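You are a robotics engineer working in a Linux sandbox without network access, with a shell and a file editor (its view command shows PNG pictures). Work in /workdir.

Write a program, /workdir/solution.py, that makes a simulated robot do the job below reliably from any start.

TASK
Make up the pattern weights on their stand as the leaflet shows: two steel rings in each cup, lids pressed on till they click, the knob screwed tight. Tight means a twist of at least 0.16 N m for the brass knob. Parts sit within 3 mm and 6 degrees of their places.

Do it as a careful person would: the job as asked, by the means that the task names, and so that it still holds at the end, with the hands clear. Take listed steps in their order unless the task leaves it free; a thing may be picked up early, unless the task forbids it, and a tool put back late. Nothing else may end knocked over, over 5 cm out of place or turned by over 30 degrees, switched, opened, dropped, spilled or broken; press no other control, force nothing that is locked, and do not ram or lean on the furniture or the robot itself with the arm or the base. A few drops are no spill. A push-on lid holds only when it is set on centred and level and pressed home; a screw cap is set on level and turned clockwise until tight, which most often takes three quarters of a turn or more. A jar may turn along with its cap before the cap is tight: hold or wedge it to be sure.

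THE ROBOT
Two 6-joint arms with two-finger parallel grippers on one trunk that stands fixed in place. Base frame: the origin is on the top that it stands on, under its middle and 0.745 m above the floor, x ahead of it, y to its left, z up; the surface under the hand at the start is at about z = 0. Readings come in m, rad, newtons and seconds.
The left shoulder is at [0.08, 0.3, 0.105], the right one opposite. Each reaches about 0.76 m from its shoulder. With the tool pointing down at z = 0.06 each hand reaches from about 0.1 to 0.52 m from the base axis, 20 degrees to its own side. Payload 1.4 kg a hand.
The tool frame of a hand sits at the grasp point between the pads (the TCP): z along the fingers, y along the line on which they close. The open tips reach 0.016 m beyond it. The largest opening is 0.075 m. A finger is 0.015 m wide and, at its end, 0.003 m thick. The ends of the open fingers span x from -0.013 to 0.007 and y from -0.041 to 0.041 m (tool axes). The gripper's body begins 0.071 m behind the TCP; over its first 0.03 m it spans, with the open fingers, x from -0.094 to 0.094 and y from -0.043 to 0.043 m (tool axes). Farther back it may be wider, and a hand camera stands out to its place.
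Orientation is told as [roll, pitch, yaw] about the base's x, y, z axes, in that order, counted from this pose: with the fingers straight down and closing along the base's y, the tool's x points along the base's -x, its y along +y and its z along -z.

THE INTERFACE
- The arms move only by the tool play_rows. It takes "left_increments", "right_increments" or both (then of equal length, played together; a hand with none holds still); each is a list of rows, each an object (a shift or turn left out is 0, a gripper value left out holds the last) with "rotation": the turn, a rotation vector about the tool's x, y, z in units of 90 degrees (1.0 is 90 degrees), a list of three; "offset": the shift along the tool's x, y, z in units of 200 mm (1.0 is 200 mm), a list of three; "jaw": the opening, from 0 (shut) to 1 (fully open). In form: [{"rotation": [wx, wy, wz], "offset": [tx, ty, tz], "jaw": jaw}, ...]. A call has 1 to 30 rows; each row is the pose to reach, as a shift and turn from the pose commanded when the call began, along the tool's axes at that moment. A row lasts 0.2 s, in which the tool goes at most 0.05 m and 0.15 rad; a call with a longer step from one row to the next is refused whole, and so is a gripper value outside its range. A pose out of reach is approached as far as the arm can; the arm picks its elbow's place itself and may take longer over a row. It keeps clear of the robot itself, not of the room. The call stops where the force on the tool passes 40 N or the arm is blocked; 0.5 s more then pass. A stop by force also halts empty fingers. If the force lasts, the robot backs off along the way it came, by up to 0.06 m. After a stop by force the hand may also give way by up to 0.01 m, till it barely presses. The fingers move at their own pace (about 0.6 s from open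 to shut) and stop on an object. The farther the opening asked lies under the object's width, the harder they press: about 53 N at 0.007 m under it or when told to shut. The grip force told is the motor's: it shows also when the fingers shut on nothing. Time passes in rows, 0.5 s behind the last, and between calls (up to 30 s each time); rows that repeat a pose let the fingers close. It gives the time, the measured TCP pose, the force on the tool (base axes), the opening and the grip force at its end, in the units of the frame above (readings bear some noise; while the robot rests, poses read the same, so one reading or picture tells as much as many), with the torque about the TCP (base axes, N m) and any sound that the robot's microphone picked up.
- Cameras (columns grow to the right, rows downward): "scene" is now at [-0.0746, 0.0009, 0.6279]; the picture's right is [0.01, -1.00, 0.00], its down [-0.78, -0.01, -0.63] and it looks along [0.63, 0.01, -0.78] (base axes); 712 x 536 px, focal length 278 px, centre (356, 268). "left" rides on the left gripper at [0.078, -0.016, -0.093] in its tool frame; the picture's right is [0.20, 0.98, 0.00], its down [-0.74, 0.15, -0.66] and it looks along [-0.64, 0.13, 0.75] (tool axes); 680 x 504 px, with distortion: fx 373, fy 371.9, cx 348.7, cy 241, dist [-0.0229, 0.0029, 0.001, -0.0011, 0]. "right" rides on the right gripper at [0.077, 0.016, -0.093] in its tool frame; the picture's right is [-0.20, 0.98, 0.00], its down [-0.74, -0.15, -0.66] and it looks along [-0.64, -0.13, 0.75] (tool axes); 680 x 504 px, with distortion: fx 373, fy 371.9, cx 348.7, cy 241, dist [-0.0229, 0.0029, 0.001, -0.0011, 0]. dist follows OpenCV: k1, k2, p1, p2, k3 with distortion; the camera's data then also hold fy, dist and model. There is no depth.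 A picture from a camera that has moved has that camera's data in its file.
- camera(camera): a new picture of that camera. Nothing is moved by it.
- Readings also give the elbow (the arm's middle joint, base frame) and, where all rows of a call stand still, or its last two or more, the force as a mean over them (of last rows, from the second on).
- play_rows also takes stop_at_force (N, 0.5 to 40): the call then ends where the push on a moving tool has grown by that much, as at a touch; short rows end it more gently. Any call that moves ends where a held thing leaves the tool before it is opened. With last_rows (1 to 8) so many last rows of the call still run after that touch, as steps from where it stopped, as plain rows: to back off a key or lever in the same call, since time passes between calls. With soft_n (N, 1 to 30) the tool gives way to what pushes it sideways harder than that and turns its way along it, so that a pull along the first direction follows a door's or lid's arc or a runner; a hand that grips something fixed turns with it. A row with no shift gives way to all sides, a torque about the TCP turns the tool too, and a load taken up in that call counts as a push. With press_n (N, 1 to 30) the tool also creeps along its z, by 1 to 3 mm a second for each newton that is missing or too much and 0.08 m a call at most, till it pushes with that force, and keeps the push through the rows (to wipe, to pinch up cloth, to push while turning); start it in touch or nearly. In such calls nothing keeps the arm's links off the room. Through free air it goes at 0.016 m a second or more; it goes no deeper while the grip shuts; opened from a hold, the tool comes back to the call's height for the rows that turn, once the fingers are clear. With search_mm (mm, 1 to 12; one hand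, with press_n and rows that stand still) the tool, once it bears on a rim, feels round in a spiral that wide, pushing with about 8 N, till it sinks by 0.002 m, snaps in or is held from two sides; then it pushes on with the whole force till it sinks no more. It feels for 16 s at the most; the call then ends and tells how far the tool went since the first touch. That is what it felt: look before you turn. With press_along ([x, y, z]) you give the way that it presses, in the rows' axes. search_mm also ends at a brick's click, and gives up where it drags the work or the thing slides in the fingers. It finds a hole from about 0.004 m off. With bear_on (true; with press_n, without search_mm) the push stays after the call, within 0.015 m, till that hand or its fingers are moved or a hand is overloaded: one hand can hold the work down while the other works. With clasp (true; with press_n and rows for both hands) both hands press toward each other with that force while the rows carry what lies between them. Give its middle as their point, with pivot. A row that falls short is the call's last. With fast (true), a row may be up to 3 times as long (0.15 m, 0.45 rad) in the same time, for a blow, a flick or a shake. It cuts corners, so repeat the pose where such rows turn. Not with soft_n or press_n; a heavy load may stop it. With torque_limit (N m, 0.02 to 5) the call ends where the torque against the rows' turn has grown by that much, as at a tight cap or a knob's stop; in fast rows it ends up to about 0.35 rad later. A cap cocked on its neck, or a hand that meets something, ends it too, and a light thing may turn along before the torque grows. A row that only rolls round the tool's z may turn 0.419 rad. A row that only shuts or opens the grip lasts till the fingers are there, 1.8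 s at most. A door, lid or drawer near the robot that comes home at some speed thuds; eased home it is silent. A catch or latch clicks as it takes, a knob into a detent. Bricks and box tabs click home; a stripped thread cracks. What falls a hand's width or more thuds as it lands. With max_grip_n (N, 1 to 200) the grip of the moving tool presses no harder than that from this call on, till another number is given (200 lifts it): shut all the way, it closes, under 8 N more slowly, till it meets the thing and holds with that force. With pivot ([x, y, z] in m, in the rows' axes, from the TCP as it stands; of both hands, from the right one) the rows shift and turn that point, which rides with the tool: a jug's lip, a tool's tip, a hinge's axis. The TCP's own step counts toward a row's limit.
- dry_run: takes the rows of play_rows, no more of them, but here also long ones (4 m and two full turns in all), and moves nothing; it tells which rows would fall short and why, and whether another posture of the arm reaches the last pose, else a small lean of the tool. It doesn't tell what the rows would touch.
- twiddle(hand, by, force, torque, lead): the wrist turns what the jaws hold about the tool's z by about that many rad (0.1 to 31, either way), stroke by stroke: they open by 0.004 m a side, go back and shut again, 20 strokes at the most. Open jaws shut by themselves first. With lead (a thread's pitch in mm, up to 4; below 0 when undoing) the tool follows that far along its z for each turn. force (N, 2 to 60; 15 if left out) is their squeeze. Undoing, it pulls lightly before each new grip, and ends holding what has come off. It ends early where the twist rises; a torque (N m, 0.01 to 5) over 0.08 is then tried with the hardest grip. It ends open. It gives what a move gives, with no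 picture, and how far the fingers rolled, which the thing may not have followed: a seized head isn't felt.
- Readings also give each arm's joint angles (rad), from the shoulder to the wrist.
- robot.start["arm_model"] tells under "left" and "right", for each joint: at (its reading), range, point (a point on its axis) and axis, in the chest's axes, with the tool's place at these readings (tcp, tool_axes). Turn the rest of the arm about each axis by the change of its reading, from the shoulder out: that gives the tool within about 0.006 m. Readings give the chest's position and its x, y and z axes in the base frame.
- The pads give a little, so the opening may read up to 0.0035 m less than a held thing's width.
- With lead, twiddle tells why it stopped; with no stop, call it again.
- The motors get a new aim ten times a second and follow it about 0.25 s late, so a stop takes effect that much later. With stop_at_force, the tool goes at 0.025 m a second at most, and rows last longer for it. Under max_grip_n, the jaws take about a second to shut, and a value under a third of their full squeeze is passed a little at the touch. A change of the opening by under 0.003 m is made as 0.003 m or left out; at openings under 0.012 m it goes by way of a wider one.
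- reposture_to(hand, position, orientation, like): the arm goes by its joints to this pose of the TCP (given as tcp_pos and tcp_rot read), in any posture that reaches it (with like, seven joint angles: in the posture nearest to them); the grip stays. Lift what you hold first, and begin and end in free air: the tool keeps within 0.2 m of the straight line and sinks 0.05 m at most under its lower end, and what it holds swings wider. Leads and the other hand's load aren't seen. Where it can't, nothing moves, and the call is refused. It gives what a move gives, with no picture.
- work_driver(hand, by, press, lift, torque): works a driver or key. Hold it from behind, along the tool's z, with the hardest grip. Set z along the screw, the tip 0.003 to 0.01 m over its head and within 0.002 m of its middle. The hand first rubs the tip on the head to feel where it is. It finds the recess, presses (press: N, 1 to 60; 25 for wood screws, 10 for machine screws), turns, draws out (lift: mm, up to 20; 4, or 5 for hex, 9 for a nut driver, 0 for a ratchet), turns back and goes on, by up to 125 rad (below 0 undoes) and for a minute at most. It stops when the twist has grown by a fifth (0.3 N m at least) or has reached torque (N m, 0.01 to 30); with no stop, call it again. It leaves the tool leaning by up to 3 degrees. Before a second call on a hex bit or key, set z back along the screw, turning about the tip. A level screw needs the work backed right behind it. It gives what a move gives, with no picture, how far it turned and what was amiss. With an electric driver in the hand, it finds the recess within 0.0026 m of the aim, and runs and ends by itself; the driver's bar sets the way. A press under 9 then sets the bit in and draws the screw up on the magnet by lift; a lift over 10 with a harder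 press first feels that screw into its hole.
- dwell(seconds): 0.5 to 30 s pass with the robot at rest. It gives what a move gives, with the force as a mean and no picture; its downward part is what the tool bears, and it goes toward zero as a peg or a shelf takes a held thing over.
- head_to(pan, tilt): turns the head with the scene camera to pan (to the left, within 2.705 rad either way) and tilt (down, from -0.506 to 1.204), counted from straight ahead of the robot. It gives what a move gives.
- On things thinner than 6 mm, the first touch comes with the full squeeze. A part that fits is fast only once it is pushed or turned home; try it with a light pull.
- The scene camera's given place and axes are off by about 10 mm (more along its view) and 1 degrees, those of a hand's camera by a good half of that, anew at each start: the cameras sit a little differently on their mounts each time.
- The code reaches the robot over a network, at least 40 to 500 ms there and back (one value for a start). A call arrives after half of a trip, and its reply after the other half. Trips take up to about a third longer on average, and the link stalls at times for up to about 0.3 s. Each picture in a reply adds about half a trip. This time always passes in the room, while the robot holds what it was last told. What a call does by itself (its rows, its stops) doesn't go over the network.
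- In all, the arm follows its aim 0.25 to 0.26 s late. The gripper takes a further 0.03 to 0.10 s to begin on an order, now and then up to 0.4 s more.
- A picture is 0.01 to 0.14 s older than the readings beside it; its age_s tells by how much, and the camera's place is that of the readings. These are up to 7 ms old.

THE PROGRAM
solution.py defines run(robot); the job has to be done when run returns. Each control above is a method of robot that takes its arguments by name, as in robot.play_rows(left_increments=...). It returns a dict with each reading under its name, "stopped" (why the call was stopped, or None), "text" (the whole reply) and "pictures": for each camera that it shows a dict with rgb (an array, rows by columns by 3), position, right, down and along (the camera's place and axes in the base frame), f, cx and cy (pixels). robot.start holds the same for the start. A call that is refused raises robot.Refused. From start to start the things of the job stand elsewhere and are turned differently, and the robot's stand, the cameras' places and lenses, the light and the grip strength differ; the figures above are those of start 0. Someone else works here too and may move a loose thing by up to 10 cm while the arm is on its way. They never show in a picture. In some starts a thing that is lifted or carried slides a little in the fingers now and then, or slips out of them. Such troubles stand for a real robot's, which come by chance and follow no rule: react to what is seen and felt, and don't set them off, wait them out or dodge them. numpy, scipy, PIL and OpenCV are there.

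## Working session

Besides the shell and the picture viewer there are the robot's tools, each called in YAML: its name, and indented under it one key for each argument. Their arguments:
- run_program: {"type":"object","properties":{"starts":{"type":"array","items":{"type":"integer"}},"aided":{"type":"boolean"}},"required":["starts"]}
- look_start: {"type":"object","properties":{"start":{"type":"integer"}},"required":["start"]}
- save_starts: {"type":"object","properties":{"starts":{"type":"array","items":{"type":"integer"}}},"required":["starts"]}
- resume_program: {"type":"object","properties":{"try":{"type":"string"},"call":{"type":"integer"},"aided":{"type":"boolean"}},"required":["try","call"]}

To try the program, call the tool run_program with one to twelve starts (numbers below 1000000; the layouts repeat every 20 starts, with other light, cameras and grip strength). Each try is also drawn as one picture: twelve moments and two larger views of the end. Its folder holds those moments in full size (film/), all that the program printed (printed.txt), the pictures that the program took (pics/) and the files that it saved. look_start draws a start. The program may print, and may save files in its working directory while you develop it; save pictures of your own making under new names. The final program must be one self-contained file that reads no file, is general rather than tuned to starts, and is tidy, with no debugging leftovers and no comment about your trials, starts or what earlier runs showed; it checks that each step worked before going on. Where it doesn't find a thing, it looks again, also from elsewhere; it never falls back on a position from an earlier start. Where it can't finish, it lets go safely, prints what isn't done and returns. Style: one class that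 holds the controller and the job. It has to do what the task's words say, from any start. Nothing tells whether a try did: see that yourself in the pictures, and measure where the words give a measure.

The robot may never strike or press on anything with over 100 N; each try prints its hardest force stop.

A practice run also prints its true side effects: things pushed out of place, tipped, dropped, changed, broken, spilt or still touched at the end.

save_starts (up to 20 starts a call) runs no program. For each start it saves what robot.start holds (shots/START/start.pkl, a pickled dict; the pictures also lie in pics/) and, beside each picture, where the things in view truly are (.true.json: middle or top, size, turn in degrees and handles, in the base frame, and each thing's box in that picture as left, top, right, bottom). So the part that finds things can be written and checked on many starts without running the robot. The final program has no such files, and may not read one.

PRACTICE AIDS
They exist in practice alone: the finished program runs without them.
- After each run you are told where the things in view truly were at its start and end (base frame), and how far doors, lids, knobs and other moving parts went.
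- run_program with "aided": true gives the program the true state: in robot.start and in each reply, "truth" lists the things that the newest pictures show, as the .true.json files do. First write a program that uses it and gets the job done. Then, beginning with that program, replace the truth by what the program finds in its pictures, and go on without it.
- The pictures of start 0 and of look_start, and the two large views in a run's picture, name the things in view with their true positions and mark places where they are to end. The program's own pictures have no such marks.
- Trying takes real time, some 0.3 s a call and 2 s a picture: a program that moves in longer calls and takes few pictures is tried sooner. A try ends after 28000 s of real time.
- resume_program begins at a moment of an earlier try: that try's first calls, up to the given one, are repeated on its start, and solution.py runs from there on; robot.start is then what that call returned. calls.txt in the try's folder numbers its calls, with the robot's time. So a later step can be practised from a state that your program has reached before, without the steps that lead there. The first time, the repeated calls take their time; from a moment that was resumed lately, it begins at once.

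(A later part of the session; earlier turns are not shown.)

```bash
cd /workdir && cat build.sh && wc -l src/*.py && cat src/a.py
```

```text
#!/bin/bash
# dev build: ./build.sh ; final build: ./build.sh final
cd /workdir
if [ "$1" = final ]; then cat src/a.py src/b.py src/c.py src/z.py > solution.py
else cat src/a.py src/b.py $(ls src/c.py 2>/dev/null) src/dev.py $(ls src/dev2.py 2>/dev/null) src/exp.py > solution.py; fi
python3 -c "import ast;ast.parse(open('/workdir/solution.py').read())"
  501 src/a.py
  413 src/b.py
   93 src/c.py
   54 src/dev.py
   38 src/exp.py
 1099 total
"""Make up the pattern weights on their stand.

The hand cameras calibrate both arms on the things of the job. Each part is then found by its
colour and outline, taken level with the fingers leaning forward, and threaded onto the rod.
Poses are 4 x 4 matrices; lengths are in metres and angles in radians unless noted.
"""
from types import SimpleNamespace

import cv2
import numpy as np
from scipy.spatial.transform import Rotation

MM = 0.001
UP = np.array([0.0, 0.0, 1.0])
SIXTH = np.pi / 3
FINGERS_DOWN = np.diag([-1.0, 1.0, -1.0])
MAP_STEP = 0.002

TRAY_FLOOR, BASE_TOP, ROD_TOP = 0.005, 0.022, 0.165
FULL_OPENING = 0.075
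FINGERTIP = np.array([6.4, 0.0, 16.5]) * MM          # the lowest corner of the leaning pads
JOINTS = [0, 1, 3, 4, 5, 6]
RAISED = np.array([-0.27, 1.68, 1.13, 1.57, 0.0])   # joints 2 to 6 with the hand high and near
TRAIL = np.array([5, 9, 12, 12, 9, 7]) * 1e-3        # how far friction keeps a joint behind
# An arm's errors: joint offsets, a shift of the whole, the camera's seat and the joints' play.
OFFSETS, SHIFT, SEAT, PLAY = slice(0, 6), slice(6, 9), slice(9, 15), slice(15, 21)
USUAL_ERRORS = np.r_[np.zeros(15), 0.002, 0.0004, 0.0002, 0.0004, 0.0008, 0.0004]
ERROR_SPREAD = np.r_[[0.01] * 3, [0.06] * 3, [0.015] * 3, [0.005] * 3, [0.007] * 3, 0.001, [0.0004] * 5]
VIEW_SPREAD = np.array([0.0002] * 3 + [0.001] * 3)
GAP = 0.007                                          # between an open finger and the part
HOVER = 0.012                                        # of a part over the rod while it is aimed
# Balls (tool frame: x, y, z, radius) around the fingers, the body's plate and the camera.
HAND_BALLS = np.array([[0, 0, 5, 42], [-20, 0, -40, 55], [-44, 0, -85, 75], [85, 0, -102, 32]]) * MM
BODY_BALLS = np.array([[85, 0, -102, 19], [-80, 35, -80, 22], [-80, -35, -80, 22]]) * MM
FINGER_BALLS = np.array([[0, 1, 11, 6], [-4, 2, -2, 8], [-18, 2, -8, 8], [-3, 7, -24, 10], [-32, 5, -26, 10]]) * MM


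# ---------------------------------------------------------------- geometry

def pose(position=(0, 0, 0), turn=(0, 0, 0)):
    result = np.eye(4)
    result[:3, :3] = cv2.Rodrigues(np.array(turn, float))[0]
    result[:3, 3] = position
    return result


def upright(position, yaw=0.0):
    return pose(position, yaw * UP)


def apply(frame, points):
    return np.asarray(points) @ frame[:3, :3].T + frame[:3, 3]


def twist(step, pivot):
    """The motion that turns by step[3:] about the pivot and shifts by step[:3]."""
    return pose(pivot + step[:3], step[3:]) @ pose(-pivot)


def twist_basis(pivot):
    """Maps a small twist about the pivot to the same twist about the origin."""
    basis = np.eye(6)
    basis[:3, 3:] = np.cross(pivot, np.eye(3)).T
    return basis


def turn_between(start, end):
    return Rotation.from_matrix(end[:3, :3] @ start[:3, :3].T).as_rotvec()


def yaw_of(frame):
    return np.arctan2(frame[1, 0], frame[0, 0])


def tilt_of(frame):
    return np.arccos(min(frame[2, 2], 1.0))


def wrap(angle, period=2 * np.pi):
    return (angle + period / 2) % period - period / 2


def toward(heading):
    return np.array([np.cos(heading), np.sin(heading), 0.0])


def hand_pose(position, pitch, heading, roll=0.0):
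    """Tool pose with the fingers leaning by pitch from the vertical toward the heading."""
    result = pose(position)
    result[:3, :3] = Rotation.from_euler('xyz', [roll, -pitch, heading]).as_matrix() @ FINGERS_DOWN
    return result


def axes_pose(position, axes):
    result = pose(position)
    result[:3, :3] = Rotation.from_matrix(np.transpose(axes)).as_matrix()
    return result


# ---------------------------------------------------------------- shapes (given in mm)

def loop(radius, height, sides=48):
    """Corners of a regular polygon with the given inner radius and a flat facing along x."""
    angles = (np.arange(sides) + 0.5) * 2 * np.pi / sides
    corner = radius / np.cos(np.pi / sides)
    return MM * np.c_[corner * np.cos(angles), corner * np.sin(angles), np.full(sides, height)]


def lathe(profile, sides=48):
    return np.vstack([loop(radius, height, sides) for radius, height in profile])


def slab(inset, height):
    """Outline of the stand's base, a rectangle with round corners."""
    corner = loop(CORNER - inset, height, 24)
    return corner + np.sign(corner) * [95 - CORNER, 64.7 - CORNER, 0] * MM


def shape(solids=(), creases=(), rims=(), lines=()):
    """Convex solids give silhouettes; creases show on the near side, rims from above."""
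    return SimpleNamespace(solids=solids, creases=creases, rims=rims, lines=lines)


def stand_shape(covered_to):
    rod = lathe([(4.95, min(covered_to / MM, 150)), (4.95, 151), (4, 153)], 24)
    stud = lathe([(3, 153), (3, 164), (2, 165)], 24)
    base = np.vstack([slab(0, 0), slab(0, 21.8)])
    return shape([base, rod, stud], [slab(0.3, 21.7)])


def finger_shape(opening, mirror):
    return shape(lines=[(np.array(edge) * MM + [0, side * opening / 2, 0]) * [1, mirror, 1]
                        for side, *edge in FINGER_EDGES])


CORNER = 10
RING = shape([lathe([(22.3, 0.3), (22.3, 6.8), (21.95, 7.55)])], [loop(21.95, 7.55)], [loop(6, 8)])
CUP = shape([lathe([(27.6, 0), (28, 0.7), (28, 26.4)], 6)], [loop(28, 26.4, 6)], [loop(24.3, 27.05, 6)])
LID = shape([lathe([(28, 5.6), (28, 12.05)], 6)], [loop(28, 12.05, 6)], [loop(5.3, 13.1)])
CUSHION = shape([lathe([(25.3, 0), (27.9, 13.5), (27.3, 17.5), (25.2, 21), (22, 23.5), (18, 24.5)])])
KNOB = shape([lathe([(13.6, 0), (13.6, 16), (12.3, 18.3), (7, 19.6)])])


def part_kind(model, hue, side, width, height, pinch, count=1, hexagonal=False):
    """A part is taken by the given hand with the fingertips pinch above its underside."""
    return SimpleNamespace(shape=model, hue=hue, side=side, width=width * MM, height=height * MM,
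                           pinch=pinch * MM, count=count, hexagonal=hexagonal,
                           radius=width * MM * (0.58 if hexagonal else 0.5))


COLOURS = {'white': 'grey', 'wooden': 'wood', 'purple': 'purple'}
KINDS = {
    **{f'{colour} cup': part_kind(CUP, hue, 'left', 56, 27, 16, hexagonal=True)
       for colour, hue in COLOURS.items()},
    **{f'{colour} lid': part_kind(LID, hue, 'left', 56, 13, 7, hexagonal=True)
       for colour, hue in COLOURS.items()},
    'ring': part_kind(RING, 'grey', 'right', 45, 8, 1, count=6),
    'pincushion': part_kind(CUSHION, 'red', 'right', 56, 25, 8),
    'knob': part_kind(KNOB, 'brass', 'right', 28, 20, 5),
}

FINGER_EDGES = [(1, (6.46, 23.81, -50.38), (6.41, 3.97, -2.48)),
                (1, (6.27, 6.78, -6.03), (6.19, 3.53, 12.88)),
                (1, (-49.17, 2.3, -33.02), (-2.72, -0.46, 19.61)),
                (-1, (-47.03, -1.99, -30.39), (-10.75, 0.28, 10.33)),
                (-1, (-2.36, 0.05, 16.37), (1.53, -0.07, 16.59)),
                (-1, (6.65, -21.73, -45.78), (6.35, -4.5, -3.95)),
                (-1, (6.38, -6.74, -7.59), (6.32, -2.92, 14.05))]
FINGER_SOLIDS = [MM * np.array(corners) for corners in (
    [(6.4, 0, 16.6), (-6, 0, 16.6), (6.4, 3, 16.6), (6.4, 7.8, -11.6), (-31, 0, -11.6),
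     (6.4, 0, -11.6)],
    [(6.4, 7.8, -11.6), (-31, 0, -11.6), (6.4, 0, -11.6), (6.4, 26, -54), (-50, 0, -33),
     (-62, 0, -66), (6.4, 0, -66), (6.4, 27, -66)])]

# Edges are sought in brightness and, with more weight, in two colour differences.
CONTRAST = np.float32([[0.5, 0.5, 0.5], [0.9, -1.8, 0.9], [0.9, 0, -0.9]]).T
NO_FIT = SimpleNamespace(place=np.eye(4), quality=0.0, count=0, matches=[])

# Hues as (R + B - 2 G, R - B) of the logarithms, counted from the green of the table.
HUES = {'green': (-0.03, -0.03), 'grey': (0.2, 0.0), 'wood': (0.115, 0.465),
        'purple': (0.76, -0.09), 'red': (0.89, 0.68), 'brass': (-0.31, 0.77)}


# ---------------------------------------------------------------- pictures

def make_view(picture):
    """Frees a picture of distortion and prepares it for the search of edges and colours."""
    focal = np.array([picture['f'], picture.get('fy', picture['f'])])
    centre = np.array([picture['cx'], picture['cy']])
    lens = np.array([[focal[0], 0, centre[0]], [0, focal[1], centre[1]], [0, 0, 1]])
    image = picture['rgb'].astype(np.float32)
    grid = cv2.initUndistortRectifyMap(lens, np.array(picture.get('dist', [0] * 5), float), None,
                                       lens, image.shape[1::-1], cv2.CV_32FC1)
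    image = cv2.remap(image, *grid, cv2.INTER_CUBIC, borderMode=cv2.BORDER_REPLICATE)
    image = cv2.GaussianBlur(np.clip(image, 0, 255), (0, 0), 0.7)
    camera = axes_pose(picture['position'], [picture[k] for k in ('right', 'down', 'along')])
    return SimpleNamespace(image=image, contrast=image @ CONTRAST, focal=focal, centre=centre,
                           camera=camera, slopes=None, hidden=np.zeros(image.shape[:2], bool))


def project(view, points):
    local = apply(np.linalg.inv(view.camera), points)
    return local[..., :2] / np.maximum(local[..., 2:], 0.005) * view.focal + view.centre


def in_sight(view, pixels, margin=3):
    height, width = view.hidden.shape
    column, row = np.moveaxis(pixels.round().astype(int), -1, 0)
    inside = (column >= margin) & (column < width - margin) & (row >= margin) & (row < height - margin)
    return inside & ~view.hidden[row.clip(0, height - 1), column.clip(0, width - 1)]


def hide(view, solids, margin=2):
    """Marks what the convex solids cover, so that no edge is sought there."""
    cover = np.zeros(view.hidden.shape, np.uint8)
    for solid in solids:
        cv2.fillConvexPoly(cover, cv2.convexHull(project(view, solid).round().astype(np.int32)), 1)
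    view.hidden = view.hidden | (cv2.dilate(cover, np.ones((2 * margin + 1,) * 2)) > 0)
    view.slopes = None


def sample(image, pixels):
    pixels = pixels.astype(np.float32)
    return cv2.remap(image, pixels[..., 0], pixels[..., 1], cv2.INTER_LINEAR,
                     borderMode=cv2.BORDER_REPLICATE)


def outline(view, model, place, spacing=4.0):
    """Points on the visible edges of a shape (in its own frame), their pixels and normals."""
    eye = apply(np.linalg.inv(place), view.camera[:3, 3])
    edges = [np.array(line)[None] for line in model.lines]
    for solid in model.solids:
        order = cv2.convexHull(project(view, apply(place, solid)).astype(np.float32), returnPoints=False)
        edges.append(np.stack([solid[order[:, 0]], solid[np.roll(order[:, 0], -1)]], 1))
    for whole, loops in ((False, model.creases), (True, model.rims)):
        for corners in loops:
            if eye[2] > corners[0, 2]:
                sides = np.stack([corners, np.roll(corners, -1, 0)], 1)
                outward = np.cross(sides[:, 1] - sides[:, 0], UP)
                edges.append(sides[whole | (np.sum(outward * (eye - corners), 1) > 0)])
    if not edges:
        return np.zeros((0, 3)), np.zeros((0, 2)), np.zeros((0, 2))
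    edges = np.concatenate(edges)
    ends = project(view, apply(place, edges))
    runs = ends[:, 1] - ends[:, 0]
    lengths = np.linalg.norm(runs, axis=1).clip(1e-6, 1500)
    reach = np.cumsum(lengths)
    marks = np.arange(spacing / 2, reach[-1], spacing)
    index = np.searchsorted(reach, marks)
    share = 1 - (reach[index] - marks) / lengths[index]
    points = edges[index, 0] + (edges[index, 1] - edges[index, 0]) * share[:, None]
    pixels = project(view, apply(place, points))
    normals = runs[index, ::-1] * [-1, 1] / lengths[index, None]
    seen = in_sight(view, pixels)
    return points[seen], pixels[seen], normals[seen]


def match_edges(view, model, place, span):
    """Pairs each outline point with the best edge within span pixels along its normal."""
    points, pixels, normals = outline(view, model, place)
    if len(points) == 0:
        return None
    steps = np.arange(-span - 1.5, span + 1.6, 0.5)
    colours = sample(view.contrast, pixels[:, None] + normals[:, None] * steps[:, None])
    slope = np.linalg.norm(colours[:, 4:] - colours[:, :-4], axis=2)
    steps = steps[2:-2]
    is_peak = (slope[:, 1:-1] >= slope[:, :-2]) & (slope[:, 1:-1] >= slope[:, 2:])
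    merit = is_peak * np.minimum(slope[:, 1:-1], 45) * np.exp(-0.5 * (steps[1:-1] / (0.8 * span)) ** 2)
    best, rows = merit.argmax(1) + 1, np.arange(len(points))
    before, peak, after = (slope[rows, best + k] for k in (-1, 0, 1))
    offset = steps[best] + 0.25 * np.clip((before - after) / np.minimum(before - 2 * peak + after, -1e-6), -2, 2)
    weights = np.clip((peak - 5) / 12, 0, 1) * (merit.max(1) > 0)
    return SimpleNamespace(view=view, points=points, pixels=pixels + normals * offset[:, None],
                           normals=normals, weights=weights)


def edge_errors(match, place):
    """Pixel errors of a match and their derivatives by a twist of the shape about the origin."""
    view, points = match.view, apply(place, match.points)
    local = apply(np.linalg.inv(view.camera), points)
    depth = np.maximum(local[:, 2:], 0.005)
    errors = np.sum((match.pixels - project(view, points)) * match.normals, 1)
    across = match.normals * view.focal / depth
    slope = np.c_[across, -np.sum(across * local[:, :2] / depth, 1)] @ view.camera[:3, :3].T
    return errors, np.c_[slope, np.cross(points, slope)]


def refine(views, model, guess, spread, spans=(6, 4, 3, 2, 2), pivot=None, start=None):
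    """Fits a shape to the edges in the views, given a guess with its spread about the pivot.

    The result holds the place, the share of the outline that lies on edges, and the matches.
    """
    pivot = guess[:3, 3] if pivot is None else pivot
    place, spread = guess if start is None else start, np.array(spread, float)
    for span in spans:
        matches = [m for m in (match_edges(view, model, place, span) for view in views) if m]
        if not matches:
            return NO_FIT
        trust = np.concatenate([m.weights for m in matches])
        errors, slopes = map(np.concatenate, zip(*(edge_errors(m, place) for m in matches)))
        moved = apply(place @ np.linalg.inv(guess), pivot)
        so_far = np.r_[moved - pivot, turn_between(guess, place)] / spread
        slopes, step = slopes @ twist_basis(moved) * spread, np.zeros(6)
        for scale in np.geomspace(0.7 * span, max(0.7, 0.2 * span), 5):
            weights = trust / (1 + ((errors - slopes @ step) / scale) ** 2) ** 2
            certainty = slopes.T @ (slopes * weights[:, None]) + np.eye(6)
            step = np.linalg.solve(certainty, slopes.T @ (weights * errors) - so_far)
        place = twist(step * spread, moved) @ place
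    on_edge = (np.abs(errors - slopes @ step) < 1.0) & (trust > 0.3)
    for match in matches:
        match.weights, weights = np.split(weights, [len(match.weights)])
    return SimpleNamespace(place=place, quality=on_edge.mean(), count=len(errors), matches=matches,
                           certainty=certainty / np.outer(spread, spread))


def shift_grid(*axes):
    """All sums of steps along the axes, each given as (direction, reach, step)."""
    shifts = np.zeros((1, 3))
    for direction, reach, step in axes:
        steps = np.arange(-round(reach / step), round(reach / step) + 1) * step
        shifts = (shifts[:, None] + np.outer(steps, direction)).reshape(-1, 3)
    return shifts


def search(view, model, places, shifts):
    """For each place, the shifted one that best lays the shape on edges; the best ones first."""
    if view.slopes is None:
        smooth = cv2.GaussianBlur(view.contrast, (0, 0), 1.5)
        along_x, along_y = cv2.Sobel(smooth, -1, 1, 0) / 8, cv2.Sobel(smooth, -1, 0, 1) / 8
        strengths = np.array([np.linalg.norm(along_x * np.cos(a) + along_y * np.sin(a), axis=2)
                              for a in np.arange(8) * np.pi / 8], np.float32)
        excess = (strengths - np.roll(strengths, 4, 0)).clip(-3, None)
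        view.slopes = np.pad(excess / (np.abs(excess) + 5) * ~view.hidden, ((0, 0), (1, 1), (1, 1)))
    found, to_camera = [], np.linalg.inv(view.camera)
    moves = np.float32(shifts @ view.camera[:3, :3])[:, None]
    for place in places:
        points, _, normals = outline(view, model, place, 6.0)
        if len(points) < 10:
            continue
        directions = np.round(np.arctan2(normals[:, 1], normals[:, 0]) / (np.pi / 8)).astype(int) % 8
        local = np.float32(apply(to_camera @ place, points)) + moves
        column, row = ((local[..., k] / np.maximum(local[..., 2], 0.005) * view.focal[k] + view.centre[k] + 1.5)
                       .clip(0, view.slopes.shape[2 - k] - 1).astype(int) for k in (0, 1))
        votes = view.slopes[directions, row, column].mean(1)
        found.append((votes.max(), pose(shifts[votes.argmax()]) @ place))
    return [place for _, place in sorted(found, key=lambda entry: -entry[0])]


def best_fit(view, model, guess, starts, spread, spans=(4, 3, 2, 2), pivot=None):
    """The fit from several starts that has the most support."""
    fits = [refine([view], model, start if guess is None else guess, spread, spans, pivot, start)
            for start in starts]
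    return max(fits, key=support, default=NO_FIT)


def support(fit):
    return fit.count * (fit.quality - 0.55)


def shows_rims(view, model, place):
    """Tells whether the holes and inner rims of a shape lie on edges, as far as they are in view."""
    match = match_edges(view, shape(rims=model.rims), place, 2) if model.rims else None
    return match is None or np.mean((np.abs(edge_errors(match, place)[0]) < 1.3) & (match.weights > 0.3)) > 0.55


def seen_share(view, model, place):
    return in_sight(view, project(view, apply(place, model.solids[0]))).mean()


def hue_of(colours):
    red, green, blue = np.moveaxis(np.log(colours + 8), -1, 0)
    return np.stack([red + blue - 2 * green, red - blue], -1)


def table_map(view, height):
    """The view laid out on a level plane: its grid, the hue there, and where it was seen."""
    grid = np.stack(np.meshgrid(np.arange(0.05, 0.66, MAP_STEP), np.arange(-0.68, 0.68, MAP_STEP),
                                [height], indexing='ij'), -1)[:, :, 0]
    pixels = project(view, grid)
    sight = grid - view.camera[:3, 3]
    steep = -sight[..., 2] > 0.3 * np.linalg.norm(sight, axis=2)
    return grid, hue_of(sample(view.image, pixels.clip(-9, 2000))), in_sight(view, pixels) & steep


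def table_green(view):
    """The hue of the table, which is the greenest wide area in view."""
    _, hues, seen = table_map(view, 0.0)
    hues = hues[seen]
    return np.median(hues[hues[:, 0] < np.percentile(hues[:, 0], 60)], 0)


def hue_names(hues, green):
    distances = np.linalg.norm((hues - green)[..., None, :] - np.array(list(HUES.values())), axis=-1)
    return np.array(list(HUES))[distances.argmin(-1)]


def green_around(view, green, kind, place):
    """The share of green beside a part, which tells it from a drawing on the leaflet."""
    pixels = project(view, apply(place, loop(kind.radius / MM + 9, 0)))[None]
    seen = in_sight(view, pixels)
    return np.sum(seen & (hue_names(hue_of(sample(view.image, pixels)), green) == 'green')) / max(seen.sum(), 1)


def disc(radius, size):
    return cv2.circle(np.zeros((size, size), np.float32), (size // 2,) * 2, round(radius / MAP_STEP), 1, -1)


def share_under(pattern, mask, seen):
    """The share of a pattern that the mask fills, for each place of the pattern on the map."""
    counted, found = (cv2.filter2D(np.float32(layer), -1, np.float32(pattern / pattern.sum()))
                      for layer in (seen, mask & seen))
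    return found / np.maximum(counted, 0.6)


def colour_spots(view, green):
    """Round patches that may be parts, as (hue, place, score), the likeliest first."""
    grid, hues, seen = table_map(view, 0.016)
    names, spots = hue_names(hues, green), []
    for hue, radius in {kind.hue: kind.width / 2 for kind in KINDS.values()}.items():
        around = disc(radius + 0.018, 51) - disc(radius + 0.008, 51)
        score = (share_under(disc(radius, 51), names == hue, seen)
                 - 0.6 * share_under(around, names == hue, seen)
                 - 0.4 * share_under(around, names != 'green', seen))
        score = cv2.GaussianBlur(score, (0, 0), 1.5)
        is_top = (score > 0.3) & (score == cv2.dilate(score, disc(0.03, 31).astype(np.uint8)))
        spots += [(hue, point, value) for point, value in zip(grid[is_top], score[is_top])]
    return sorted(spots, key=lambda spot: -spot[2])


def stand_spot(view, green):
    """Rough place of the stand, from the grey rectangle of its base, with a score up to 1."""
    grid, hues, seen = (layer[::2, ::2] for layer in table_map(view, 0.016))
    grey, best = hue_names(hues, green) == 'grey', (-1.0, None)
    across = 2 * MAP_STEP * np.stack(np.mgrid[-35:36, -35:36], -1)
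    for yaw in np.arange(0, np.pi, 0.04):
        beyond = (np.abs(across @ upright(UP, yaw)[:2, :2]) - [0.095, 0.065]).max(2)
        score = (share_under((beyond < 0) & (beyond > -0.02), grey, seen)
                 - share_under((beyond > 0.004) & (beyond < 0.016), grey, seen))
        if score.max() > best[0]:
            best = score.max(), upright(grid.reshape(-1, 3)[score.argmax()] * [1, 1, 0], yaw)
    return best


# ---------------------------------------------------------------- kinematics

def chain(arm, joints):
    """The tool pose at these joint angles and each joint's twist about the origin."""
    frame, points, axes = np.eye(4), [], []
    for point, axis, change in zip(arm.points, arm.axes, joints - arm.zero):
        points.append(apply(frame, point))
        axes.append(frame[:3, :3] @ axis)
        joint = pose(turn=axis * change)
        joint[:3, 3] = point - joint[:3, :3] @ point
        frame = frame @ joint
    return frame @ arm.tool, np.c_[np.cross(points, axes), axes].T


def tool_pose(arm, joints):
    """Where the tool truly is when the joints read these angles."""
    return pose(arm.errors[SHIFT]) @ chain(arm, joints + arm.errors[OFFSETS])[0]


def camera_pose(arm, joints, trailing):
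    """Where the hand camera truly is, and how its pose changes with the arm's errors."""
    tool, screws = chain(arm, joints + arm.errors[OFFSETS] - arm.errors[PLAY] * trailing)
    tool = pose(arm.errors[SHIFT]) @ tool
    camera = tool @ twist(arm.errors[SEAT], arm.mount[:3, 3]) @ arm.mount
    mount = twist_basis(camera[:3, 3]) @ np.kron(np.eye(2), tool[:3, :3])
    return camera, np.c_[screws, np.eye(6, 3), mount, -screws * trailing]


def joint_step(arm, joints, target):
    """A step of the joints toward a pose of the bare chain, and the size of the miss before it."""
    tool, screws = chain(arm, joints)
    miss = np.r_[target[:3, 3] - tool[:3, 3], 0.2 * turn_between(tool, target)]
    slopes = twist_basis(-tool[:3, 3]) @ screws * [[1], [1], [1], [0.2], [0.2], [0.2]]
    return np.linalg.solve(slopes.T @ slopes + 1e-5 * np.eye(6), slopes.T @ miss), np.linalg.norm(miss)


def solve_joints(arm, target, near=None, margin=0.06):
    """Joint readings that bring the tool truly to the target, or None if it is out of reach."""
    target = pose(-arm.errors[SHIFT]) @ target
    joints = np.r_[bearing(arm, target[:3, 3]), RAISED] if near is None else near + arm.errors[OFFSETS]
    for _ in range(30):
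        step, miss = joint_step(arm, joints, target)
        if miss < 2e-5:
            joints = joints - arm.errors[OFFSETS]
            free = np.minimum(joints - arm.limits[:, 0], arm.limits[:, 1] - joints)
            return joints if free.min() > margin and joints[2] > 0.4 else None
        joints = joints + step * min(1, 0.4 / np.abs(step).max())
    return None


def bearing(arm, point):
    return np.arctan2(point[1] - arm.points[0][1], point[0] - arm.points[0][0])


def flat_distance(one, other):
    return np.linalg.norm((np.asarray(one) - other)[..., :2], axis=-1)
```

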